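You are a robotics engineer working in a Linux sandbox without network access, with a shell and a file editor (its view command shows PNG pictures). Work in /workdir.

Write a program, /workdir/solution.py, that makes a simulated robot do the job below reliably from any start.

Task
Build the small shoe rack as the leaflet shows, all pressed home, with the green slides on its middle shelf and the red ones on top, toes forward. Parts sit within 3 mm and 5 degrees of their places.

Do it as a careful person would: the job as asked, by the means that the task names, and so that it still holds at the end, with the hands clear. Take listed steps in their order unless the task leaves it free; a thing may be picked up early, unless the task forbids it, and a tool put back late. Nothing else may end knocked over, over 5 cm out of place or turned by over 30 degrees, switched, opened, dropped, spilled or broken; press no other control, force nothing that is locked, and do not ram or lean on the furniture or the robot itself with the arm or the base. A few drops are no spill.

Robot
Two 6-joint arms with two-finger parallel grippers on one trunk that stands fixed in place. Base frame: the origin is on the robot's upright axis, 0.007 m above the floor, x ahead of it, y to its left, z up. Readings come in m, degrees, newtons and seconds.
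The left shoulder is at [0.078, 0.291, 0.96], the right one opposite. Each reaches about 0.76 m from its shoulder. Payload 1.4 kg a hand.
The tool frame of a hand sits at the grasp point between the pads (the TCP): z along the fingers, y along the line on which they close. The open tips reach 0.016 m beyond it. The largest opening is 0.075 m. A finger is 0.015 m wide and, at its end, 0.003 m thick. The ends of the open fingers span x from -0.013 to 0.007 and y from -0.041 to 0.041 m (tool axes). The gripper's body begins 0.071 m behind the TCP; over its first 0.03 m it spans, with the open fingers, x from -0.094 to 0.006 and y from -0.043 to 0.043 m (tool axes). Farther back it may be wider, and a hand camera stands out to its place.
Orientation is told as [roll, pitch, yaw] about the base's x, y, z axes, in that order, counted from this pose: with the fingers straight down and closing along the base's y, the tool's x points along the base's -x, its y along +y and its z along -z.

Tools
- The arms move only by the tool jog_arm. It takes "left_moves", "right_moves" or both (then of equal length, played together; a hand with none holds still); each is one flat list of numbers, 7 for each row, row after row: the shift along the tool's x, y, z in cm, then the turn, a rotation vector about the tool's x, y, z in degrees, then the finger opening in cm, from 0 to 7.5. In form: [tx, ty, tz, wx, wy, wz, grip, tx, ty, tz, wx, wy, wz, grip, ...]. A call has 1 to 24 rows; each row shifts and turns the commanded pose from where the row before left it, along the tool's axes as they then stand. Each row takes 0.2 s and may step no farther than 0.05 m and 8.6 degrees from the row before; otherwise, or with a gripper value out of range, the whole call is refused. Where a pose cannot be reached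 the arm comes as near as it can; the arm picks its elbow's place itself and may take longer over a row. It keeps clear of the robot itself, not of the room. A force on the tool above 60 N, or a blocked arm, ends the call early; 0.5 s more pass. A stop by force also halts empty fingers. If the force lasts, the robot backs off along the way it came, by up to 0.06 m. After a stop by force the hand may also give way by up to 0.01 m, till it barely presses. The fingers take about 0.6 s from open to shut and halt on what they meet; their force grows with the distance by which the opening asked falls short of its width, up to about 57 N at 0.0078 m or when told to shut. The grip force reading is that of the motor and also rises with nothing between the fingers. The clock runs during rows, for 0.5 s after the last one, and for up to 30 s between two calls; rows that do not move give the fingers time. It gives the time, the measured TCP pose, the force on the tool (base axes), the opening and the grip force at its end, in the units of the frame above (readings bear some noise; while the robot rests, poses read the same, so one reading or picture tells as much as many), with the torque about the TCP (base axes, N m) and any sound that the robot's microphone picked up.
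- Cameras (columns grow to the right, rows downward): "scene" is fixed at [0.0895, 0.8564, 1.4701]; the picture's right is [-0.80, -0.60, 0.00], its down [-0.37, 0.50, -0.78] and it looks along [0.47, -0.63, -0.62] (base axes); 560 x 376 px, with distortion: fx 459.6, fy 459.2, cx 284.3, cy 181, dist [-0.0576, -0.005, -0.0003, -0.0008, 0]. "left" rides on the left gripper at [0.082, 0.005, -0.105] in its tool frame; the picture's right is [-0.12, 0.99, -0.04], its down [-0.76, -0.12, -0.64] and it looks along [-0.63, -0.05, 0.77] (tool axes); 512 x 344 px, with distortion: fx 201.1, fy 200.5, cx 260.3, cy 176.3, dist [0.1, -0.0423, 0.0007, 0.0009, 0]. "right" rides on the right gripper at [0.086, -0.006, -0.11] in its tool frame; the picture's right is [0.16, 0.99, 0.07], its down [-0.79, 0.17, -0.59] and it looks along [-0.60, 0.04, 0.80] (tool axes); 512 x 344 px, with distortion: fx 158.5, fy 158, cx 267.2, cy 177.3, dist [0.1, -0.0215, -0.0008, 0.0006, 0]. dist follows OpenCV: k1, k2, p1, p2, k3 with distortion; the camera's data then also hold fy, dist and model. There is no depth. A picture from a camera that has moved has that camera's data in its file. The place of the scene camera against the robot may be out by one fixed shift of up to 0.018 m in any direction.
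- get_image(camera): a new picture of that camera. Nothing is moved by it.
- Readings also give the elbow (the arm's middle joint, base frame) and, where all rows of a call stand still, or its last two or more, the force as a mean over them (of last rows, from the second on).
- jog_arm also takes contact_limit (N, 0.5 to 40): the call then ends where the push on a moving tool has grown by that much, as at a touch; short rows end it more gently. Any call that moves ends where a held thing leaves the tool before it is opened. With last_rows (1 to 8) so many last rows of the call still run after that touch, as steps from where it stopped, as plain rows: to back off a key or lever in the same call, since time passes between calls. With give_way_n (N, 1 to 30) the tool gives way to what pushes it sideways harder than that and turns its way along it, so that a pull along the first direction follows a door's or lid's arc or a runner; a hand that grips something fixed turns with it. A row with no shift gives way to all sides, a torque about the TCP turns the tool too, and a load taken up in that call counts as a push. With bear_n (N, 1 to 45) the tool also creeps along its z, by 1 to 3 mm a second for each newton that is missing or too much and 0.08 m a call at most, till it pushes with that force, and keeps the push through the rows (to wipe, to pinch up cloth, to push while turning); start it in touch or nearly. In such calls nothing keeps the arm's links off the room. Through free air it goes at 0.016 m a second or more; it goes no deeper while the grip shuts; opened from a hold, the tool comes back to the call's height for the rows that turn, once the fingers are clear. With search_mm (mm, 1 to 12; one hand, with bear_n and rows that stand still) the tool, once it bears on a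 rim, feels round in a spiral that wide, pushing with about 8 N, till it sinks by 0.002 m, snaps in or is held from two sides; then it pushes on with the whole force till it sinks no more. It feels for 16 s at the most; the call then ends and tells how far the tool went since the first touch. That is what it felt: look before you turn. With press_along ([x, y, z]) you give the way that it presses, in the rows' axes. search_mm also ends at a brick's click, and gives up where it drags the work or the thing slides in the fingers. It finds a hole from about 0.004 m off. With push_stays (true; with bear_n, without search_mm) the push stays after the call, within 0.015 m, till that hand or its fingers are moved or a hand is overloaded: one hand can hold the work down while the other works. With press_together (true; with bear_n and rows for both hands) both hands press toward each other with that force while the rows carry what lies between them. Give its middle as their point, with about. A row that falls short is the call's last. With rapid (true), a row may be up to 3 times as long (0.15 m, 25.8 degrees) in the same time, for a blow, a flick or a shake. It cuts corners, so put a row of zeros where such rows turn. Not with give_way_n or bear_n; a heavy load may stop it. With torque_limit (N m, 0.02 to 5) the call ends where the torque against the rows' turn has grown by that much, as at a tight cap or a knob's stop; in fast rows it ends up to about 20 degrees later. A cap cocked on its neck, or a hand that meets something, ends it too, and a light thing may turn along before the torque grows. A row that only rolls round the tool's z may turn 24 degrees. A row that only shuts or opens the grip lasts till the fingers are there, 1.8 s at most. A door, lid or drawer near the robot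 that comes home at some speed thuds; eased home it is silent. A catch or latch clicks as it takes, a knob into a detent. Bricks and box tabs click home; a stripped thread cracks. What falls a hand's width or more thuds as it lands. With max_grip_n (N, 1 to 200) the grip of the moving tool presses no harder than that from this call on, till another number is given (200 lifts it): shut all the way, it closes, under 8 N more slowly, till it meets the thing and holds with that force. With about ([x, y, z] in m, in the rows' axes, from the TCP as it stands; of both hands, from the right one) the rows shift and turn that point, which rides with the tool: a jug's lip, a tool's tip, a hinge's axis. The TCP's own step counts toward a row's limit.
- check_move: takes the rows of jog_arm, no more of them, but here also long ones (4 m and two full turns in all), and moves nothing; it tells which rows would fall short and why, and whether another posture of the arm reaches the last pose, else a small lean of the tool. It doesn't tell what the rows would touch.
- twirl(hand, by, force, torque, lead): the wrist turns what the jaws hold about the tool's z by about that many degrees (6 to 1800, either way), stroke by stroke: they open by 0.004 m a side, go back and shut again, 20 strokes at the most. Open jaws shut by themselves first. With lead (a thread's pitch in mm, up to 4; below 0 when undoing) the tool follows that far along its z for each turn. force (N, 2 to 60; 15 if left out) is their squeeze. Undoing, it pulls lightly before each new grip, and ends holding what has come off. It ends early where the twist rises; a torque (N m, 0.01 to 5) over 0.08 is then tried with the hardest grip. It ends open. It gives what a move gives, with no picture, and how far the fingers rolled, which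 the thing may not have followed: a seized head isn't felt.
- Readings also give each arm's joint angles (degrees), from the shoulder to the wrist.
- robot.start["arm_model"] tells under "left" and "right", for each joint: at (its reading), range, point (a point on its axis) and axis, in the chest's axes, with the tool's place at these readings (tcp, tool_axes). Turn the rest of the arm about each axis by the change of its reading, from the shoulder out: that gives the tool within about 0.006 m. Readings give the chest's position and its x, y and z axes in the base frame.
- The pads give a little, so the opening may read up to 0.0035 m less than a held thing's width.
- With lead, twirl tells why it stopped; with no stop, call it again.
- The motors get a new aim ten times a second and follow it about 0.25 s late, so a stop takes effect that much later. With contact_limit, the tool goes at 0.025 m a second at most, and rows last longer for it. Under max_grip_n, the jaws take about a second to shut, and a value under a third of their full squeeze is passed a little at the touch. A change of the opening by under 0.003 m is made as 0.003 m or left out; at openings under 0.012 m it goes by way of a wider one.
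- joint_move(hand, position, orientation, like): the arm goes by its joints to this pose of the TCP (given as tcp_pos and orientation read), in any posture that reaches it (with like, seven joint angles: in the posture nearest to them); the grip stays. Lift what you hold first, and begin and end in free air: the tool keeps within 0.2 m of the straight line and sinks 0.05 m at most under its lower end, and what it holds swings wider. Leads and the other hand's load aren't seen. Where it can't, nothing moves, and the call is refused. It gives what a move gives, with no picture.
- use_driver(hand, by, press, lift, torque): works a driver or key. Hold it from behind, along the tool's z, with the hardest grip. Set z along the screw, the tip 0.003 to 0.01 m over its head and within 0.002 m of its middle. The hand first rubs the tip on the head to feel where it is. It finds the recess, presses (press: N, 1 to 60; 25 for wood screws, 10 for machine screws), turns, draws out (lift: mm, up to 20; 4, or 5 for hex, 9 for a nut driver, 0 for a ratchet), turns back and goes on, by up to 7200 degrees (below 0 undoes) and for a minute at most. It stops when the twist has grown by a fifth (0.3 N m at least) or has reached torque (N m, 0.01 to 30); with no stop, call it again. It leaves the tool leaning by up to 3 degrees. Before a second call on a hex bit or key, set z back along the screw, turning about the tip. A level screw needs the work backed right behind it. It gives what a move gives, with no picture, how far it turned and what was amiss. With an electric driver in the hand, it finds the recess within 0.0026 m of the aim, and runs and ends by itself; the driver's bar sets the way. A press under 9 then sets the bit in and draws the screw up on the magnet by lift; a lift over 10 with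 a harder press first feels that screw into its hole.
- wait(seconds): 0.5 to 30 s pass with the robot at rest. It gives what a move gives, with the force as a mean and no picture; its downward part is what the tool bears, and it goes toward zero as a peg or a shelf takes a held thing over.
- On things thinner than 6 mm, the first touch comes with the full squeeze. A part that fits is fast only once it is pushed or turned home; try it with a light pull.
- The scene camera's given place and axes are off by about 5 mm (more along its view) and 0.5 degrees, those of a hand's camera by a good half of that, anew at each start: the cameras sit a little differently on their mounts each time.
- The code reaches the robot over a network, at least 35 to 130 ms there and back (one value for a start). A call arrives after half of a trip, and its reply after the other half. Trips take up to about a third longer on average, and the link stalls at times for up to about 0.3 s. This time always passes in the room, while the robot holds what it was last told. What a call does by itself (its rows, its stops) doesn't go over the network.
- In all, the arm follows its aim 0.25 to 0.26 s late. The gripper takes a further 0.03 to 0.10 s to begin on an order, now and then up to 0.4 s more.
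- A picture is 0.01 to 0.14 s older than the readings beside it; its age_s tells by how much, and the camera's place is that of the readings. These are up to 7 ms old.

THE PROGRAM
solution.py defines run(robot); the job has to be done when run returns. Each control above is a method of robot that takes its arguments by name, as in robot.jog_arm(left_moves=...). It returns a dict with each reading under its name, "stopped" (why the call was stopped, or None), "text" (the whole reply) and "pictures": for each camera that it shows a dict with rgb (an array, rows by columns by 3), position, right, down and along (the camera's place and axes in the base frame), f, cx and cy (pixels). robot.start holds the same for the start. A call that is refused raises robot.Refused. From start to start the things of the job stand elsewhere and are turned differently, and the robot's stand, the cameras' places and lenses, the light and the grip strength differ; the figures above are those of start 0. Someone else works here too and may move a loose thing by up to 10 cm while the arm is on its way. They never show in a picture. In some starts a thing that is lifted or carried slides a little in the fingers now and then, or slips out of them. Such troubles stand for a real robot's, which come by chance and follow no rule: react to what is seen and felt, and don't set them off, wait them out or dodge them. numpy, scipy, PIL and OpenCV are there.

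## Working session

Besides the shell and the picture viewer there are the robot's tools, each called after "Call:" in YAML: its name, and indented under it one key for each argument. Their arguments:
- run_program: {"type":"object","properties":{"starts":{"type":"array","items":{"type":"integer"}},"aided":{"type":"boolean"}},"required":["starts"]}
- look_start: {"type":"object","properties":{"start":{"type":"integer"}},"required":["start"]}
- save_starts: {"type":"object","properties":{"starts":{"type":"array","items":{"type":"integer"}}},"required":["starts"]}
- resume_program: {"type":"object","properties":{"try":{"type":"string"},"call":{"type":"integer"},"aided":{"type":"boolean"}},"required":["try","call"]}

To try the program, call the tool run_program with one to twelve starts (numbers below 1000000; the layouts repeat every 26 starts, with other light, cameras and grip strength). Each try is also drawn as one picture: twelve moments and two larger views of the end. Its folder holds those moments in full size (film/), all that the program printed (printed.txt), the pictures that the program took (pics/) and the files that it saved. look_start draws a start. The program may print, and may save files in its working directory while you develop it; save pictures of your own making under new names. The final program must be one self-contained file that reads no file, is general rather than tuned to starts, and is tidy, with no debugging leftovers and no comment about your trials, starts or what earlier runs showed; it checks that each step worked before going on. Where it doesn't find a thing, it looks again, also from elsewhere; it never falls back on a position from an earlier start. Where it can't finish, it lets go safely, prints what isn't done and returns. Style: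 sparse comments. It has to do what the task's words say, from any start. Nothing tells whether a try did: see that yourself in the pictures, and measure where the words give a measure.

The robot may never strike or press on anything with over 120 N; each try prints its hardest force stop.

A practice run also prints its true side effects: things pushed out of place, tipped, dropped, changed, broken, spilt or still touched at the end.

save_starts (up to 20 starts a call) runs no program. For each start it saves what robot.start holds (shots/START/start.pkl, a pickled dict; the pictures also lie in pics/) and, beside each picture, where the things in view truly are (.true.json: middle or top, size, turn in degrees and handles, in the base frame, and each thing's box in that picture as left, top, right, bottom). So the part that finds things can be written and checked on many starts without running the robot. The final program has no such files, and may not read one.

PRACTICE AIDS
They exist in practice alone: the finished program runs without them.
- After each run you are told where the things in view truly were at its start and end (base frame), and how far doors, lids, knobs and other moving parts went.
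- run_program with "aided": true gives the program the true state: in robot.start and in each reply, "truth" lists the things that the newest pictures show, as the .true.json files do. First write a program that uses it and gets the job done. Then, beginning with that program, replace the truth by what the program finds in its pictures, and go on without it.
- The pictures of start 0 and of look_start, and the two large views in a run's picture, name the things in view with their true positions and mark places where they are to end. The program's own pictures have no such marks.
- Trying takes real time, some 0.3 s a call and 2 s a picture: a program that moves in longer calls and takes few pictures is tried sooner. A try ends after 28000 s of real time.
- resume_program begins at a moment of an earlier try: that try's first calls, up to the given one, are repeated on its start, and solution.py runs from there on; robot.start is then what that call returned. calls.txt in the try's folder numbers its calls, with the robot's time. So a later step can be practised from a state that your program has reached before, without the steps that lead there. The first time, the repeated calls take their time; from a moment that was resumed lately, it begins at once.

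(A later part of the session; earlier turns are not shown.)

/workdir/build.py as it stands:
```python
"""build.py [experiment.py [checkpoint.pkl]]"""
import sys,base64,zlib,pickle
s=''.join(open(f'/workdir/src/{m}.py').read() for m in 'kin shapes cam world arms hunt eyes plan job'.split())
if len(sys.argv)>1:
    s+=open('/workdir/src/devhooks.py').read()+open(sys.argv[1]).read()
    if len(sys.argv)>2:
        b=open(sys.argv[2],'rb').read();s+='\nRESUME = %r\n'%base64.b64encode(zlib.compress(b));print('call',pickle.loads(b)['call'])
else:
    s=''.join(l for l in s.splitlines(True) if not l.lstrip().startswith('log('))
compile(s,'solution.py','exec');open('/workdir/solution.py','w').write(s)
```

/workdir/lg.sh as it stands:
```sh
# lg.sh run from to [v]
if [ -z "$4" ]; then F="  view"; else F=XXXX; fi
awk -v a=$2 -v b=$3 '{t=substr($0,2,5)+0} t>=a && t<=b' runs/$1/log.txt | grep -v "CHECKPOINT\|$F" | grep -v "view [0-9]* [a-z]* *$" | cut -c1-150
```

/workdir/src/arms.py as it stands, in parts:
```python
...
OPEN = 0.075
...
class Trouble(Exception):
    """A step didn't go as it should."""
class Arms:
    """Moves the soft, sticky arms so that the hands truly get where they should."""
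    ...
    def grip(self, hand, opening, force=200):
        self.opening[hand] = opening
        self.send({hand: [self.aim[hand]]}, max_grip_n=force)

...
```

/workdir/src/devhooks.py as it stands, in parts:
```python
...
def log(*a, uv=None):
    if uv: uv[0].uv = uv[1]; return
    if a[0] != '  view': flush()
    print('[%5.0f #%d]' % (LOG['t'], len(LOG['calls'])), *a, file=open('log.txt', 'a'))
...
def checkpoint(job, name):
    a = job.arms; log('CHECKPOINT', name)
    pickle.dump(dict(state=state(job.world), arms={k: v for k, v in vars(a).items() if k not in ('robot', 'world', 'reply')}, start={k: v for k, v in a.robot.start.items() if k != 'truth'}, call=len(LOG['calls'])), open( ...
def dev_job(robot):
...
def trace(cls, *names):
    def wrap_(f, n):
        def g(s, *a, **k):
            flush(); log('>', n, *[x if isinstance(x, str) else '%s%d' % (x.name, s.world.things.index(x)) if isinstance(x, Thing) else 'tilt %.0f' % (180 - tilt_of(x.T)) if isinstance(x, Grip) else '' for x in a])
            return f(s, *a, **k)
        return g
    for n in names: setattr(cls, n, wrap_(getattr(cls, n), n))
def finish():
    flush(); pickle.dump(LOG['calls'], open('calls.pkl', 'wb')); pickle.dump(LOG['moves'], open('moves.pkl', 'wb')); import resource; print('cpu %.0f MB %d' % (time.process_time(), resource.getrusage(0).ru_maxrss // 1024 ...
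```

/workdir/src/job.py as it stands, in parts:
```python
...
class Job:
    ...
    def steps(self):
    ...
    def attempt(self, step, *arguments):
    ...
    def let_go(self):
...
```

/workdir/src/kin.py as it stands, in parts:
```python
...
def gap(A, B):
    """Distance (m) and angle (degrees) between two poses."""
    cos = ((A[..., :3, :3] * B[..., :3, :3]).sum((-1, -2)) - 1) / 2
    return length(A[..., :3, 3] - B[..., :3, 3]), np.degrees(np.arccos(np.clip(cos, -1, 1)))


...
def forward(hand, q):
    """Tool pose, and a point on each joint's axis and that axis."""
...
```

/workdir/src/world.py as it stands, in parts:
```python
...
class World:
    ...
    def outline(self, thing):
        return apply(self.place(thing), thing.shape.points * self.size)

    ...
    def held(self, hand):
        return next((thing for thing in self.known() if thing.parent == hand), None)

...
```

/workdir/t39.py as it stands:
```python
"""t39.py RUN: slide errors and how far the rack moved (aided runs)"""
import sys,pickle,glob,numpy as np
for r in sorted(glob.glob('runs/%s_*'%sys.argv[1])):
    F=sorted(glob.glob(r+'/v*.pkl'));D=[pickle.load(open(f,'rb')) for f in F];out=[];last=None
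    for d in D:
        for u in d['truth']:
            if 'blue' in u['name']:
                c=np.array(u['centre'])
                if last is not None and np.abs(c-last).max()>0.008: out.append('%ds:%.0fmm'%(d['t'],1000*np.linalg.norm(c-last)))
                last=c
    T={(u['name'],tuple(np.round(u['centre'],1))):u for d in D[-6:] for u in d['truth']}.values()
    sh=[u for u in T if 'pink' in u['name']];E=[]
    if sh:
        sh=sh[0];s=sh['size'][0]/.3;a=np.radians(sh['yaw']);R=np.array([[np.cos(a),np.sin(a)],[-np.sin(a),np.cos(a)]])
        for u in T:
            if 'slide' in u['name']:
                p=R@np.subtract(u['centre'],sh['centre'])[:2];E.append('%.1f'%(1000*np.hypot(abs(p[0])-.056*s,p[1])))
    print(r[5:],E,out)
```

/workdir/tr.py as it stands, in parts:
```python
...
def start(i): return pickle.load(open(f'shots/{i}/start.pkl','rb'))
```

Call:
run_program:
  starts: [248,249,250,251,252,253,254,255,256,258]
  aided: true

```text
start 248: the program ran to its end; ended at 1114 s after 842 calls; force stops 0; side effects: none; picture: runs/059_start248/film.png
truly, at the start (base frame, m): small blue shelf middle [0.536, -0.182, 0.772], turned -92.0 degrees; small green slide middle [0.58, -0.578, 0.783], turned -20.0 degrees; small green slide middle [0.591, 0.212, 0.783], turned -174.0 degrees; small red slide middle [0.403, 0.236, 0.783], turned 169.0 degrees; small red slide middle [0.402, -0.574, 0.783], turned 170.0 degrees; small cream shelf middle [0.477, -0.439, 0.772], turned -2.0 degrees; small pink shelf middle [0.48, 0.083, 0.772], turned 177.0 degrees; short tube middle [0.403, -0.294, 0.83], turned 143.0 degrees; short tube middle [0.352, -0.293, 0.83], turned -86.0 degrees; short tube middle [0.403, -0.219,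 0.83], turned 77.0 degrees; short tube middle [0.352, -0.219, 0.83], turned 82.0 degrees; short tube middle [0.403, -0.144, 0.83], turned -158.0 degrees; short tube middle [0.352, -0.144, 0.83], turned 32.0 degrees; short tube middle [0.403, -0.069, 0.83], turned -9.0 degrees; short tube middle [0.352, -0.069, 0.83], turned 22.0 degrees; tube block middle [0.377, -0.181, 0.77], turned 90.0 degrees
truly, at the end (base frame, m): small blue shelf middle [0.537, -0.18, 0.772], turned -91.0 degrees; small green slide middle [0.535, -0.241, 0.954], turned 179.0 degrees; small green slide middle [0.538, -0.122, 0.954], turned 180.0 degrees; small red slide middle [0.535, -0.24, 1.093], turned 179.0 degrees; small red slide middle [0.538, -0.12, 1.093], turned 179.0 degrees; small cream shelf middle [0.537, -0.18, 0.911], turned -91.0 degrees; small pink shelf middle [0.537, -0.18, 1.05], turned 89.0 degrees; short tube middle [0.602, -0.328, 0.843], turned 129.0 degrees; short tube middle [0.606, -0.034, 0.843], turned -101.0 degrees; short tube middle [0.472, -0.032, 0.843], turned 47.0 degrees; short tube middle [0.468, -0.327, 0.843], turned 116.0 degrees; short tube middle [0.472, -0.032, 0.982], turned -158.0 degrees; short tube middle [0.602, -0.328, 0.982], turned -44.0 degrees; short tube middle [0.468, -0.327, 0.982], turned -40.0 degrees; short tube middle [0.606, -0.034, 0.982], turned 60.0 degrees; tube block middle [0.38, -0.181, 0.77], turned 90.0 degrees
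DONE
["the green slide isn't seen where it should be"]
cpu 146 MB 429

start 249: the program ran to its end; ended at 1227 s after 959 calls; force stops 0; side effects: none; picture: runs/059_start249/film.png
truly, at the start (base frame, m): small blue shelf middle [0.54, 0.143, 0.757], turned -91.0 degrees; small green slide middle [0.342, 0.513, 0.766], turned -111.0 degrees; small green slide middle [0.394, -0.256, 0.766], turned -133.0 degrees; small red slide middle [0.513, 0.558, 0.766], turned -10.0 degrees; small red slide middle [0.562, -0.245, 0.766], turned -10.0 degrees; small cream shelf middle [0.495, -0.107, 0.757], turned -2.0 degrees; small pink shelf middle [0.447, 0.367, 0.757], turned -163.0 degrees; short tube middle [0.381, 0.03, 0.807], turned 103.0 degrees; short tube middle [0.336, 0.026, 0.807], turned -60.0 degrees; short tube middle [0.375, 0.095, 0.807], turned -6.0 degrees; short tube middle [0.33, 0.091, 0.807], turned -130.0 degrees; short tube middle [0.369, 0.16, 0.807], turned -28.0 degrees; short tube middle [0.324, 0.156, 0.807], turned 136.0 degrees; short tube middle [0.363, 0.225, 0.807], turned 82.0 degrees; short tube middle [0.319, 0.221, 0.807], turned -91.0 degrees; tube block middle [0.35, 0.125, 0.755], turned 95.0 degrees
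truly, at the end (base frame, m): small blue shelf middle [0.542, 0.131, 0.757], turned -92.0 degrees; small green slide middle [0.539, 0.078, 0.916], turned 178.0 degrees; small green slide middle [0.542, 0.184, 0.916], turned 178.0 degrees; small red slide middle [0.539, 0.08, 1.037], turned 179.0 degrees; small red slide middle [0.542, 0.184, 1.037], turned 178.0 degrees; small cream shelf middle [0.542, 0.131, 0.878], turned -92.0 degrees; small pink shelf middle [0.542, 0.131, 0.999], turned 88.0 degrees; short tube middle [0.596, 0.001, 0.819], turned -144.0 degrees; short tube middle [0.596, 0.001, 0.94], turned -81.0 degrees; short tube middle [0.605, 0.257, 0.819], turned 92.0 degrees; short tube middle [0.479, 0.005, 0.819], turned -93.0 degrees; short tube middle [0.488, 0.261, 0.819], turned -19.0 degrees; short tube middle [0.604, 0.258, 0.94], turned -155.0 degrees; short tube middle [0.487, 0.261, 0.94], turned 89.0 degrees; short tube middle [0.479, 0.005, 0.94], turned -84.0 degrees; tube block middle [0.353, 0.125, 0.755], turned 95.0 degrees
DONE
['the green slide lies off its place', 'the red slide lies off its place']
cpu 184 MB 435

start 250: the program ran to its end; ended at 871 s after 661 calls; force stops 0; side effects: none; picture: runs/059_start250/film.png
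truly, at the start (base frame, m): small blue shelf middle [0.502, -0.034, 0.773], turned -99.0 degrees; small green slide middle [0.371, 0.358, 0.783], turned -164.0 degrees; small green slide middle [0.377, -0.418, 0.783], turned -160.0 degrees; small red slide middle [0.514, 0.371, 0.783], turned -170.0 degrees; small red slide middle [0.513, -0.41, 0.783], turned -175.0 degrees; small cream shelf middle [0.454, 0.208, 0.773], turned 177.0 degrees; small pink shelf middle [0.442, -0.291, 0.773], turned -177.0 degrees; short tube middle [0.338, -0.153, 0.824], turned 118.0 degrees; short tube middle [0.293, -0.147, 0.824], turned 150.0 degrees; short tube middle [0.347, -0.088, 0.824], turned 60.0 degrees; short tube middle [0.303, -0.082, 0.824], turned 57.0 degrees; short tube middle [0.356, -0.023, 0.824], turned 167.0 degrees; short tube middle [0.312, -0.016, 0.824], turned -151.0 degrees; short tube middle [0.366, 0.042, 0.824], turned -37.0 degrees; short tube middle [0.321, 0.049, 0.824], turned 80.0 degrees; tube block middle [0.33, -0.052, 0.771], turned 82.0 degrees
truly, at the end (base frame, m): small blue shelf middle [0.507, -0.032, 0.773], turned -99.0 degrees; small green slide middle [0.515, 0.02, 0.933], turned 172.0 degrees; small green slide middle [0.5, -0.085, 0.933], turned 171.0 degrees; small red slide middle [0.514, 0.02, 1.056], turned 171.0 degrees; small red slide middle [0.498, -0.085, 1.056], turned 172.0 degrees; small cream shelf middle [0.507, -0.032, 0.896], turned -99.0 degrees; small pink shelf middle [0.507, -0.032, 1.018], turned -99.0 degrees; short tube middle [0.429, -0.151, 0.958], turned 42.0 degrees; short tube middle [0.546, -0.169, 0.958], turned 105.0 degrees; short tube middle [0.585, 0.087, 0.958], turned 90.0 degrees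; short tube middle [0.468, 0.104, 0.958], turned 131.0 degrees; short tube middle [0.429, -0.152, 0.836], turned 167.0 degrees; short tube middle [0.546, -0.169, 0.836], turned 148.0 degrees; short tube middle [0.584, 0.087, 0.836], turned 38.0 degrees; short tube middle [0.468, 0.104, 0.836], turned 50.0 degrees; tube block middle [0.332, -0.053, 0.771], turned 82.0 degrees
DONE
[]
cpu 110 MB 396

start 251: the program ran to its end; ended at 938 s after 716 calls; force stops 0; side effects: none; picture: runs/059_start251/film.png
truly, at the start (base frame, m): small blue shelf middle [0.442, 0.171, 0.763], turned -93.0 degrees; small green slide middle [0.314, -0.231, 0.773], turned 20.0 degrees; small green slide middle [0.282, 0.541, 0.773], turned 179.0 degrees; small red slide middle [0.428, 0.553, 0.773], turned -13.0 degrees; small red slide middle [0.482, -0.228, 0.773], turned 14.0 degrees; small cream shelf middle [0.345, 0.412, 0.763], turned -174.0 degrees; small pink shelf middle [0.401, -0.082, 0.763], turned 176.0 degrees; short tube middle [0.238, 0.259, 0.818], turned 31.0 degrees; short tube middle [0.286, 0.265, 0.818], turned 14.0 degrees; short tube middle [0.246, 0.188, 0.818], turned -166.0 degrees; short tube middle [0.295, 0.194, 0.818], turned 21.0 degrees; short tube middle [0.255, 0.117, 0.818], turned -161.0 degrees; short tube middle [0.303, 0.123, 0.818], turned 109.0 degrees; short tube middle [0.263, 0.046, 0.818], turned -103.0 degrees; short tube middle [0.312, 0.052, 0.818], turned -156.0 degrees; tube block middle [0.275, 0.155, 0.761], turned -83.0 degrees
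truly, at the end (base frame, m): small blue shelf middle [0.442, 0.177, 0.763], turned -93.0 degrees; small green slide middle [0.444, 0.234, 0.937], turned 176.0 degrees; small green slide middle [0.439, 0.12, 0.937], turned 177.0 degrees; small red slide middle [0.438, 0.12, 1.069], turned 177.0 degrees; small red slide middle [0.445, 0.234, 1.069], turned 177.0 degrees; small cream shelf middle [0.442, 0.177, 0.896], turned -93.0 degrees; small pink shelf middle [0.442, 0.177, 1.028], turned -93.0 degrees; short tube middle [0.515, 0.314, 0.831], turned 50.0 degrees; short tube middle [0.498, 0.033, 0.831], turned -87.0 degrees; short tube middle [0.387, 0.322, 0.831], turned -132.0 degrees; short tube middle [0.37, 0.041, 0.831], turned -19.0 degrees; short tube middle [0.37, 0.041, 0.963], turned -127.0 degrees; short tube middle [0.515, 0.314, 0.963], turned 174.0 degrees; short tube middle [0.498, 0.033, 0.963], turned -98.0 degrees; short tube middle [0.387, 0.322, 0.963], turned -151.0 degrees; tube block middle [0.277, 0.154, 0.761], turned -83.0 degrees
DONE
[]
cpu 162 MB 414

start 252: the program ran to its end; ended at 1131 s after 838 calls; force stops 0; side effects: none; picture: runs/059_start252/film.png
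truly, at the start (base frame, m): small blue shelf middle [0.486, 0.059, 0.772], turned -95.0 degrees; small green slide middle [0.367, 0.477, 0.782], turned 18.0 degrees; small green slide middle [0.297, -0.328, 0.782], turned 58.0 degrees; small red slide middle [0.555, 0.442, 0.782], turned -178.0 degrees; small red slide middle [0.473, -0.364, 0.782], turned 169.0 degrees; small cream shelf middle [0.457, 0.323, 0.772], turned 175.0 degrees; small pink shelf middle [0.39, -0.173, 0.772], turned -3.0 degrees; short tube middle [0.334, -0.047, 0.828], turned -7.0 degrees; short tube middle [0.285, -0.043, 0.828], turned -110.0 degrees; short tube middle [0.34, 0.026, 0.828], turned 121.0 degrees; short tube middle [0.29, 0.029, 0.828], turned -74.0 degrees; short tube middle [0.345, 0.098, 0.828], turned -165.0 degrees; short tube middle [0.295, 0.102, 0.828], turned -41.0 degrees; short tube middle [0.35, 0.171, 0.828], turned 161.0 degrees; short tube middle [0.3, 0.174, 0.828], turned 55.0 degrees; tube block middle [0.317, 0.064, 0.769], turned 86.0 degrees
truly, at the end (base frame, m): small blue shelf middle [0.482, 0.061, 0.772], turned -95.0 degrees; small green slide middle [0.477, 0.002, 0.949], turned 176.0 degrees; small green slide middle [0.486, 0.118, 0.949], turned 175.0 degrees; small red slide middle [0.476, 0.004, 1.084], turned 175.0 degrees; small red slide middle [0.489, 0.118, 1.084], turned 176.0 degrees; small cream shelf middle [0.482, 0.061, 0.907], turned -95.0 degrees; small pink shelf middle [0.482, 0.061, 1.042], turned 85.0 degrees; short tube middle [0.405, -0.076, 0.976], turned -68.0 degrees; short tube middle [0.43, 0.209, 0.976], turned 9.0 degrees; short tube middle [0.535, -0.088, 0.976], turned 89.0 degrees; short tube middle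 [0.56, 0.198, 0.976], turned 45.0 degrees; short tube middle [0.405, -0.076, 0.841], turned -137.0 degrees; short tube middle [0.43, 0.209, 0.841], turned -92.0 degrees; short tube middle [0.534, -0.088, 0.841], turned -156.0 degrees; short tube middle [0.56, 0.197, 0.841], turned 144.0 degrees
DONE
['the red slide lies off its place', 'a move ended early: stopped in row 5 (left hand): ']
cpu 218 MB 563

start 253: the program ran to its end; ended at 1020 s after 797 calls; force stops 0; side effects: none; picture: runs/059_start253/film.png
truly, at the start (base frame, m): small blue shelf middle [0.501, -0.133, 0.758], turned -105.0 degrees; small green slide middle [0.405, -0.533, 0.768], turned -120.0 degrees; small green slide middle [0.264, -0.487, 0.768], turned -34.0 degrees; small red slide middle [0.496, 0.271, 0.768], turned 175.0 degrees; small red slide middle [0.658, 0.224, 0.768], turned -176.0 degrees; small cream shelf middle [0.517, 0.129, 0.758], turned 159.0 degrees; small pink shelf middle [0.397, -0.373, 0.758], turned -10.0 degrees; short tube middle [0.363, -0.205, 0.812], turned -92.0 degrees; short tube middle [0.315, -0.197, 0.812], turned 66.0 degrees; short tube middle [0.375, -0.135, 0.812], turned -11.0 degrees; short tube middle [0.327, -0.127, 0.812], turned -71.0 degrees; short tube middle [0.387, -0.066, 0.812], turned -65.0 degrees; short tube middle [0.339, -0.058, 0.812], turned 97.0 degrees; short tube middle [0.399, 0.003, 0.812], turned -34.0 degrees; short tube middle [0.351, 0.011, 0.812], turned -8.0 degrees; tube block middle [0.357, -0.097, 0.756], turned 80.0 degrees
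truly, at the end (base frame, m): small blue shelf middle [0.501, -0.133, 0.758], turned -105.0 degrees; small green slide middle [0.516, -0.078, 0.929], turned 164.0 degrees; small green slide middle [0.485, -0.186, 0.929], turned 165.0 degrees; small red slide middle [0.517, -0.078, 1.06], turned 166.0 degrees; small red slide middle [0.486, -0.186, 1.06], turned 165.0 degrees; small cream shelf middle [0.501, -0.133, 0.889], turned 75.0 degrees; small pink shelf middle [0.501, -0.133, 1.019], turned 75.0 degrees; short tube middle [0.525, -0.283, 0.956], turned -97.0 degrees; short tube middle [0.598, -0.016, 0.956], turned 46.0 degrees; short tube middle [0.476, 0.018, 0.956], turned 14.0 degrees; short tube middle [0.404, -0.25, 0.825], turned 149.0 degrees; short tube middle [0.403, -0.25, 0.956], turned -129.0 degrees; short tube middle [0.526, -0.283, 0.825], turned -44.0 degrees; short tube middle [0.598, -0.015, 0.825], turned -85.0 degrees; short tube middle [0.476, 0.018, 0.825], turned 31.0 degrees; tube block middle [0.361, -0.095, 0.756], turned 81.0 degrees
DONE
['the green slide lies off its place']
cpu 138 MB 400

start 254: the program ran to its end; ended at 1210 s after 932 calls; force stops 0; side effects: none; picture: runs/059_start254/film.png
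truly, at the start (base frame, m): small blue shelf middle [0.581, -0.169, 0.775], turned -88.0 degrees; small green slide middle [0.382, 0.212, 0.785], turned 17.0 degrees; small green slide middle [0.448, -0.533, 0.785], turned -160.0 degrees; small red slide middle [0.574, 0.198, 0.785], turned 5.0 degrees; small red slide middle [0.622, -0.565, 0.785], turned -147.0 degrees; small cream shelf middle [0.524, -0.407, 0.775], turned 179.0 degrees; small pink shelf middle [0.527, 0.081, 0.775], turned 1.0 degrees; short tube middle [0.388, -0.045, 0.829], turned 25.0 degrees; short tube middle [0.436, -0.046, 0.829], turned 56.0 degrees; short tube middle [0.386, -0.114, 0.829], turned 133.0 degrees; short tube middle [0.433, -0.116, 0.829], turned -89.0 degrees; short tube middle [0.383, -0.184, 0.829], turned -116.0 degrees; short tube middle [0.431, -0.185, 0.829], turned 137.0 degrees; short tube middle [0.381, -0.253, 0.829], turned 57.0 degrees; short tube middle [0.428, -0.255, 0.829], turned 47.0 degrees; tube block middle [0.408, -0.15, 0.773], turned -92.0 degrees
truly, at the end (base frame, m): small blue shelf middle [0.581, -0.168, 0.775], turned -88.0 degrees; small green slide middle [0.584, -0.223, 0.944], turned -176.0 degrees; small green slide middle [0.581, -0.112, 0.944], turned -178.0 degrees; small red slide middle [0.582, -0.225, 1.073], turned -178.0 degrees; small red slide middle [0.578, -0.113, 1.073], turned -178.0 degrees; small cream shelf middle [0.581, -0.168, 0.904], turned -88.0 degrees; small pink shelf middle [0.581, -0.168, 1.033], turned -88.0 degrees; short tube middle [0.524, -0.307, 0.97], turned -60.0 degrees; short tube middle [0.513, -0.034, 0.97], turned 30.0 degrees; short tube middle [0.638, -0.029, 0.97], turned 47.0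 degrees; short tube middle [0.649, -0.303, 0.97], turned -115.0 degrees; short tube middle [0.513, -0.034, 0.841], turned -127.0 degrees; short tube middle [0.524, -0.307, 0.841], turned 141.0 degrees; short tube middle [0.638, -0.029, 0.841], turned 62.0 degrees; tube block middle [0.411, -0.149, 0.773], turned -92.0 degrees; rack board middle [0.524, -0.171, 0.755], turned -88.0 degrees
DONE
['the green slide lies off its place', 'the red slide lies off its place', 'the red slide lies off its place']
cpu 207 MB 419

start 255: the program ran to its end; ended at 1119 s after 802 calls; force stops 0; side effects: none; picture: runs/059_start255/film.png
truly, at the start (base frame, m): small blue shelf middle [0.434, 0.135, 0.758], turned -74.0 degrees; small green slide middle [0.187, 0.508, 0.769], turned -180.0 degrees; small green slide middle [0.562, -0.217, 0.769], turned 17.0 degrees; small red slide middle [0.385, -0.266, 0.769], turned 2.0 degrees; small red slide middle [0.364, 0.524, 0.769], turned 7.0 degrees; small cream shelf middle [0.327, 0.383, 0.758], turned 8.0 degrees; small pink shelf middle [0.438, -0.117, 0.758], turned -166.0 degrees; short tube middle [0.322, -0.005, 0.814], turned 11.0 degrees; short tube middle [0.274, -0.016, 0.814], turned 59.0 degrees; short tube middle [0.306, 0.065, 0.814], turned -100.0 degrees; short tube middle [0.258, 0.054, 0.814], turned -168.0 degrees; short tube middle [0.29, 0.135, 0.814], turned 118.0 degrees; short tube middle [0.242, 0.124, 0.814], turned 68.0 degrees; short tube middle [0.274, 0.205, 0.814], turned 158.0 degrees; short tube middle [0.226, 0.194, 0.814], turned -108.0 degrees; tube block middle [0.274, 0.095, 0.756], turned 103.0 degrees
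truly, at the end (base frame, m): small blue shelf middle [0.436, 0.133, 0.758], turned -74.0 degrees; small green slide middle [0.451, 0.079, 0.934], turned -163.0 degrees; small green slide middle [0.419, 0.188, 0.934], turned -164.0 degrees; small red slide middle [0.451, 0.078, 1.067], turned -163.0 degrees; small red slide middle [0.418, 0.188, 1.067], turned -164.0 degrees; small cream shelf middle [0.436, 0.133, 0.892], turned -74.0 degrees; small pink shelf middle [0.436, 0.133, 1.026], turned -74.0 degrees; short tube middle [0.413, -0.021, 0.961], turned -45.0 degrees; short tube middle [0.335, 0.251, 0.961], turned 167.0 degrees; short tube middle [0.537, 0.015, 0.961], turned -134.0 degrees; short tube middle [0.413, -0.021, 0.827], turned 31.0 degrees; short tube middle [0.335, 0.252, 0.827], turned 11.0 degrees; short tube middle [0.537, 0.015, 0.827], turned -123.0 degrees; short tube middle [0.459, 0.287, 0.827], turned 15.0 degrees
DONE
[]
cpu 193 MB 428

start 256: the program ran to its end; ended at 1094 s after 836 calls; force stops 0; side effects: none; picture: runs/059_start256/film.png
truly, at the start (base frame, m): small blue shelf middle [0.455, 0.173, 0.766], turned -80.0 degrees; small green slide middle [0.302, 0.546, 0.776], turned -158.0 degrees; small green slide middle [0.436, -0.224, 0.776], turned 27.0 degrees; small red slide middle [0.577, -0.178, 0.776], turned -143.0 degrees; small red slide middle [0.447, 0.588, 0.776], turned 8.0 degrees; small cream shelf middle [0.359, 0.426, 0.766], turned -163.0 degrees; small pink shelf middle [0.484, -0.068, 0.766], turned -167.0 degrees; short tube middle [0.363, 0.04, 0.819], turned 134.0 degrees; short tube middle [0.316, 0.032, 0.819], turned 149.0 degrees; short tube middle [0.351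, 0.108, 0.819], turned -59.0 degrees; short tube middle [0.305, 0.1, 0.819], turned 131.0 degrees; short tube middle [0.34, 0.175, 0.819], turned -179.0 degrees; short tube middle [0.294, 0.167, 0.819], turned -142.0 degrees; short tube middle [0.329, 0.243, 0.819], turned 120.0 degrees; short tube middle [0.282, 0.235, 0.819], turned 93.0 degrees; tube block middle [0.323, 0.137, 0.764], turned 99.0 degrees
truly, at the end (base frame, m): small blue shelf middle [0.455, 0.171, 0.766], turned -81.0 degrees; small green slide middle [0.463, 0.117, 0.933], turned -171.0 degrees; small green slide middle [0.445, 0.224, 0.933], turned -171.0 degrees; small red slide middle [0.463, 0.117, 1.06], turned -170.0 degrees; small red slide middle [0.445, 0.226, 1.06], turned -171.0 degrees; small cream shelf middle [0.455, 0.171, 0.893], turned 99.0 degrees; small pink shelf middle [0.455, 0.171, 1.021], turned -81.0 degrees; short tube middle [0.374, 0.295, 0.958], turned 104.0 degrees; short tube middle [0.415, 0.028, 0.958], turned 164.0 degrees; short tube middle [0.495, 0.314, 0.958], turned -74.0 degrees; short tube middle [0.537, 0.047, 0.958], turned 146.0 degrees; short tube middle [0.415, 0.028, 0.831], turned 120.0 degrees; short tube middle [0.373, 0.295, 0.831], turned -128.0 degrees; short tube middle [0.495, 0.314, 0.831], turned 164.0 degrees; short tube middle [0.537, 0.047, 0.831], turned 92.0 degrees; tube block middle [0.326, 0.136, 0.764], turned 99.0 degrees
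DONE
['the green slide lies off its place', 'the red slide lies off its place']
cpu 159 MB 407

start 258: the program ran to its end; ended at 1126 s after 844 calls; force stops 0; side effects: none; picture: runs/059_start258/film.png
truly, at the start (base frame, m): small blue shelf middle [0.468, 0.116, 0.775], turned 83.0 degrees; small green slide middle [0.282, -0.264, 0.785], turned 5.0 degrees; small green slide middle [0.5, 0.516, 0.785], turned 5.0 degrees; small red slide middle [0.43, -0.271, 0.785], turned -169.0 degrees; small red slide middle [0.35, 0.515, 0.785], turned 41.0 degrees; small cream shelf middle [0.419, 0.379, 0.775], turned -172.0 degrees; small pink shelf middle [0.374, -0.127, 0.775], turned 173.0 degrees; short tube middle [0.298, 0.015, 0.83], turned 97.0 degrees; short tube middle [0.251, 0.026, 0.83], turned -1.0 degrees; short tube middle [0.313, 0.085, 0.83], turned 145.0 degrees; short tube middle [0.265, 0.095, 0.83], turned -171.0 degrees; short tube middle [0.328, 0.155, 0.83], turned 40.0 degrees; short tube middle [0.28, 0.165, 0.83], turned -22.0 degrees; short tube middle [0.343, 0.224, 0.83], turned 35.0 degrees; short tube middle [0.295, 0.235, 0.83], turned 155.0 degrees; tube block middle [0.297, 0.125, 0.773], turned 78.0 degrees
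truly, at the end (base frame, m): small blue shelf middle [0.467, 0.114, 0.775], turned 83.0 degrees; small green slide middle [0.474, 0.171, 0.948], turned 174.0 degrees; small green slide middle [0.459, 0.059, 0.948], turned 174.0 degrees; small red slide middle [0.475, 0.171, 1.081], turned 173.0 degrees; small red slide middle [0.461, 0.058, 1.081], turned 174.0 degrees; small cream shelf middle [0.467, 0.114, 0.907], turned -97.0 degrees; small pink shelf middle [0.467, 0.114, 1.04], turned -97.0 degrees; short tube middle [0.387, -0.017, 0.975], turned 28.0 degrees; short tube middle [0.42, 0.261, 0.975], turned 95.0 degrees; short tube middle [0.547, 0.246, 0.975], turned -134.0 degrees; short tube middle [0.514, -0.032, 0.975], turned -150.0 degrees; short tube middle [0.387, -0.017, 0.843], turned -29.0 degrees; short tube middle [0.42, 0.261, 0.843], turned -36.0 degrees; short tube middle [0.547, 0.246, 0.843], turned 112.0 degrees; short tube middle [0.514, -0.032, 0.843], turned -141.0 degrees; tube block middle [0.298, 0.124, 0.773], turned 78.0 degrees
DONE
['the green slide lies off its place']
cpu 226 MB 452
```

```bash
cd /workdir; python t39.py 059; grep -n "log(" old/final_a.py | cut -c1-120; for r in runs/059*; do echo $r; grep "slide off\|TROUBLE" $r/log.txt | sed 's/^\[ *\([0-9]*\) #[0-9]*\] slide off/\1/; s/\] \[.*/]/; s/.*TROUBLE.*/X/' | tr -s ' ' | tr '\n' ' '; echo; done
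```

```text
059_start248 ['1.4', '1.9', '1.0', '0.1'] ['826s:897mm', '826s:897mm', '826s:897mm', '832s:897mm', '832s:897mm', '832s:897mm', '832s:897mm', '832s:897mm', '832s:897mm', '834s:897mm', '834s:897mm', '834s:897mm', '834s:897mm', '834s:897mm', '834s:897mm', '837s:897mm', '837s:897mm', '837s:897mm', '837s:897mm', '837s:897mm', '837s:897mm', '850s:897mm']
059_start249 ['1.4', '2.0', '1.7', '2.0'] ['193s:9mm']
059_start250 ['0.2', '1.6', '1.2', '1.3'] []
059_start251 ['1.0', '0.0', '1.0', '0.0'] []
059_start252 ['1.2', '1.3', '1.3', '2.1'] []
059_start253 ['0.7', '2.0', '1.5', '1.5'] []
059_start254 ['1.2', '2.0', '1.7', '1.2'] ['805s:927mm', '805s:927mm', '805s:927mm', '811s:927mm', '816s:927mm', '816s:927mm', '816s:927mm', '816s:927mm', '816s:927mm', '828s:927mm']
059_start255 ['1.5', '1.2', '0.9', '2.2'] []
059_start256 ['0.6', '1.9', '0.6', '1.6'] []
059_start258 ['0.5', '1.8', '1.2', '1.1'] []
1031:    logs = np.log(sample(view.soft, uv) + 5)
1351:        self.image = np.log(view.soft + 10) @ np.float32([[3, 0, 0], [-3, -3, 1], [0, 3, 0]])
runs/059_start248
407 [ 0.1 0.7 -0. ] X 519 [ 1.6 0.6 -0.3] 801 [-0.2 1.4 -0.3] 804 [ 1.1 0.8 -0.2] 989 [ 0.2 -0.6 -0.2] 1094 [ 0.8 -0.3 -0.3] 1101 [-0.1 -1.1 -0.1] 1104 [ 0.9 -0.3 -0.2] 
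runs/059_start249
377 [ 1.9 0.3 -0.3] X 428 [-1.3 0. -0.2] 515 [ 1.8 -0.3 -0.2] 741 [-2.9 -0.2 -0.2] 781 [ 1.2 1.1 -0. ] 784 [ 1.3 -0.4 -0.3] 1064 [ 1.9 -1.1 -0.1] X 1114 [ 1.2 -1.4 -0. ] 1210 [ 1.4 -0.5 -0.1] 1213 [ 1.3 -1.4 0. ] 1217 [ 1.4 -0.8 -0.2] 
runs/059_start250
386 [ 0.3 -0.7 -0.3] 432 [-0.7 0.4 0.1] 650 [-0.3 0. -0.3] 653 [-1.6 0.9 0.1] 792 [-0. 0.3 -0.1] 855 [ 1. 0.2 -0.1] 858 [-0.2 0. -0. ] 862 [ 0.7 0.2 -0.2] 
runs/059_start251
333 [ 0.7 0.2 -0.2] 418 [ 1.8 0.2 -0.1] 602 [-0.4 0.3 0.1] 605 [ 1.5 0.8 -0. ] 810 [ 1.5 0.1 -0.1] 921 [ 0.6 0.7 -0. ] 924 [ 1.3 0. -0.1] 929 [ 0.6 0.7 -0.1] 
runs/059_start252
416 [ 0.5 0.8 -0.4] 503 [ 1.6 0. -0.2] 706 [-0. 0.2 -0.3] 709 [ 1.2 0.3 -0.3] 883 [-0.2 3.1 -0.3] X 929 [ 0.8 -1.3 -0.1] X 1114 [-1.9 0.3 -0.1] 1118 [ 0.3 -1.1 -0.1] 1120 [-2. 0.6 -0.2] 
runs/059_start253
394 [-0.1 -0.4 -0.4] 476 [-1.7 -1.1 -0.3] X 529 [ 1.5 -0.4 -0.1] 737 [-0.6 -0.1 -0.4] 741 [ 1. -0.6 -0.3] 915 [-1.2 -0.4 0.1] 1004 [ 0.6 -0.9 -0.2] 1008 [-1.2 -0.7 0. ] 1011 [ 0.5 -0.9 -0.3] 
runs/059_start254
426 [-1.6 -0.3 -0.1] 514 [ 1.8 1.8 -0.1] X 575 [-0.6 -1.3 0. ] 775 [-1.7 -0.1 0.1] 781 [-1.1 -1.2 0.1] 995 [-1.3 -3.2 -0.3] X 1049 [ 0.3 0.3 -0.1] 1140 [-0.2 2.2 -0.3] X 1194 [ 1. 0.7 -0. ] 1197 [ 0.2 0.2 -0. ] 1200 [ 0.9 0.5 -0. ] 
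runs/059_start255
471 [ 0.8 -0.7 -0.4] 557 [ 1.2 -0.4 -0.2] 764 [-0.3 -1.1 -0.2] 768 [ 0. -0.2 -0.2] 993 [ 0.6 -0.4 -0.3] 1097 [0.1 0.3 0. ] 1101 [ 0.3 -0.5 -0.2] 1107 [ 1.1 -0.5 -0.1] 
runs/059_start256
390 [ 1. 2.4 -0.3] X 437 [ 0.5 -0.1 -0.3] 517 [ 1.1 0.7 -0.1] 724 [ 0.5 -1.3 -0.3] 728 [1.5 0.5 0. ] 942 [ 0. -0.5 -0.2] 1029 [-1.2 1.7 -0. ] X 1072 [ 1.7 -1. -0.2] 1077 [-0.3 -0.7 -0.4] 1083 [ 0.4 -0.8 -0.2] 
runs/059_start258
406 [-1.8 0.8 -0.2] X 459 [ 0.7 0.5 -0.2] 556 [ 0.2 1.4 -0.1] 755 [ 0.4 -1.2 -0.2] 759 [-0. 0.8 -0. ] 993 [-0.1 0. -0.2] 1109 [-0.9 0.5 -0.3] 1112 [-0.1 -0.4 -0.3] 1117 [-1.2 0.5 -0.3] 
```

```bash
cd /workdir && sed -i "s/if 'blue' in u/if 'blue shelf' in u/" t39.py && python t39.py 059 | awk '{$2=$3=$4=$5="";print}' | tr '\n' ';'; echo; grep -h "ROBOT" runs/059*/log.txt | sed 's/^\[[^]]*\]//' | cut -c1-160 | sort | uniq -c | sort -rn | head; sh lg.sh 059_start252 929 1080; sh lg.sh 059_start249 160 196; grep -n "#" old/final_a.py | grep -v "# ------" | cut -c1-170
```

```text
059_start248     [];059_start249     ['193s:9mm'];059_start250     [];059_start251     [];059_start252     [];059_start253     [];059_start254     [];059_start255     [];059_start256     [];059_start258     [];
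    100  ROBOT None ['heard: snap']
      1  ROBOT stopped in row 5 (left hand): the held thing left the tool; the commanded pose is now the measured one []
[  929 #738] slide off [ 0.8 -1.3 -0.1] [-0.05 -0.1   0.47]
[  929 #738] STEP 15 a red slide
[  936 #739] > take right red slide7 tilt 15
[  946 #748] grip miss [ 1.1 -0.8 -0.1] [-0.17  0.13 -0.1 ] nudge 0.0 75.0
[  949 #749] width 0.0394 0.05819740208649053
[  951 #750] > put_down right 
[  956 #753] slip [-1.  -0.1 -0.6] [-0.05  0.01 -0.02]
[  959 #754] > release right
[  970 #758] > take left red slide7 tilt 45
[  984 #767] grip miss [-0.3 -1.2  0.3] [ 0.41 -0.21 -0.09] nudge 0.0 75.0
[  986 #768] width 0.0437 0.05819595066508861
[ 1013 #769] ROBOT stopped in row 5 (left hand): the held thing left the tool; the commanded pose is now the measured one []
[ 1013 #770] TROUBLE a move ended early: stopped in row 5 (left hand): the held thing left the tool; the commanded pose is now the measured one
[ 1013 #770] > draw_back
[ 1013 #770] > release left
[ 1020 #776] > review
[ 1038 #782] > take left red slide7 tilt 45
[ 1056 #791] grip miss [-1.2 -1.9  1.2] [-0.28 -0.04  0.05] nudge 0.0 75.0
[ 1061 #793] width 0.0396 0.058196526119497397
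[  165 #119] seen [1.5 0.5 3.8] [0.6 0.  0. ] aim [0. 0.]
[  168 #122] seen [0.3 1.7 2.5] [ 1.9 -1.3 -0.5] aim [0. 0.]
[  171 #125] seen [ 0.1 -0.8  4.9] [ 1.7 -0.2  0.8] aim [0. 0.]
[  174 #128] seen [ 0.3  0.8 -6.4] [ 2.6 -2.  -0.2] aim [0. 0.]
[  178 #130] ROBOT None ['heard: snap']
[  179 #132] > release left
[  184 #135] STEP 3 a tube on the blue shelf
[  189 #136] > take left tube11 tilt 12
325:# A finger's sections along the tool's z: where its back edge lies and how thick it is at its front.
526:        # Two further unknowns: how far blur moves every edge, and how much of a thin wall counts to the top.
619:    # -- the filter
667:    # -- poses, for the estimate or for a stack X of states
780:    # -- what stands in the way
851:    # -- looking
917:            # Slots and tubes repeat, so a fit that is off by one of them meets many edges, too.
1447:# Places to look round from (for the left hand, mirrored for the right): x, y, z, heading, tilt.
1479:                risky = n > 2 and world.ground is None and LOOKOUTS[n][1] > outmost + 0.08  # a wall may stand beyond the things
1709:# How far to the side the fingers may come down: a slide's soft, round strap makes way for them.
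1755:        self.whim = 0.0  # chance's part in a choice, so that what has failed isn't tried for ever
1803:        if bearing_on is not None:  # a tube that lies back between the fingers can't be seen going in
1964:SPRING_BACK = 0.0008  # of a slide, towards its heel, when its strap is let go
2191:                if not arms.snaps:  # what has snapped in must be let go, or the hand would lift the rack
2205:            tubes.reverse()  # the block is emptied from the side where the next shelf lies
```

```bash
cd /workdir && cat > x5.py <<'E'
def run(robot):
    trace(Job, 'take', 'release', 'hand_over', 'put_down', 'draw_back'); trace(Eyes, 'watch', 'review', 'hunt')
    rng = np.random.default_rng(int(robot.start['pictures']['scene']['rgb'].sum()))
    drops = {int(rng.choice(c)): rng.uniform(0.02, 0.22) for c in ([4, 13], [5, 6, 14, 15], [0, 1, 2, 3, 7, 8, 9, 10])}
    n = -1
    try:
        job = dev_job(robot); osend = Arms.send
        def send(a, paths, *r, **k):
            for h, p in paths.items():
                if n in drops and a.world.held(h) and sys._getframe(2).f_code.co_name in ('back_off', 'carry'):
                    T = forward(h, np.vstack([a.aim[h], p]))[0]; run_ = np.cumsum(gap(T[:-1], T[1:])[0])
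                    if run_[-1] < drops[n]: drops[n] -= run_[-1]; continue
                    osend(a, {h: p[:1 + int(np.searchsorted(run_, drops.pop(n)))]}); th = a.world.held(h)
                    log('TROUBLE test drop %s %.0f mm' % (th.name, 1000 * (a.world.outline(th)[:, 2].min() - a.world.floor)))
                    a.grip(h, OPEN); a.grip(h, 0); a.stopped = '(%s hand): the held thing left' % h
                    raise Trouble('.')
            osend(a, paths, *r, **k)
        Arms.send = send
        for n, (name, f, a) in enumerate(job.steps()):
            checkpoint(job, n); log('STEP', n, name); job.attempt(f, *a)
        job.let_go(); print('DONE')
    except Exception as e: log(traceback.format_exc()); print('FAILED at', n, repr(e)); n >= 0 and job.let_go()
    print([l.split('TROUBLE')[1].strip()[:50] for l in open('log.txt') if 'TROUBLE' in l and 'TROUBLE .' not in l][:12])
    finish()
E
python build.py x5.py
```

```text
(no output)
```

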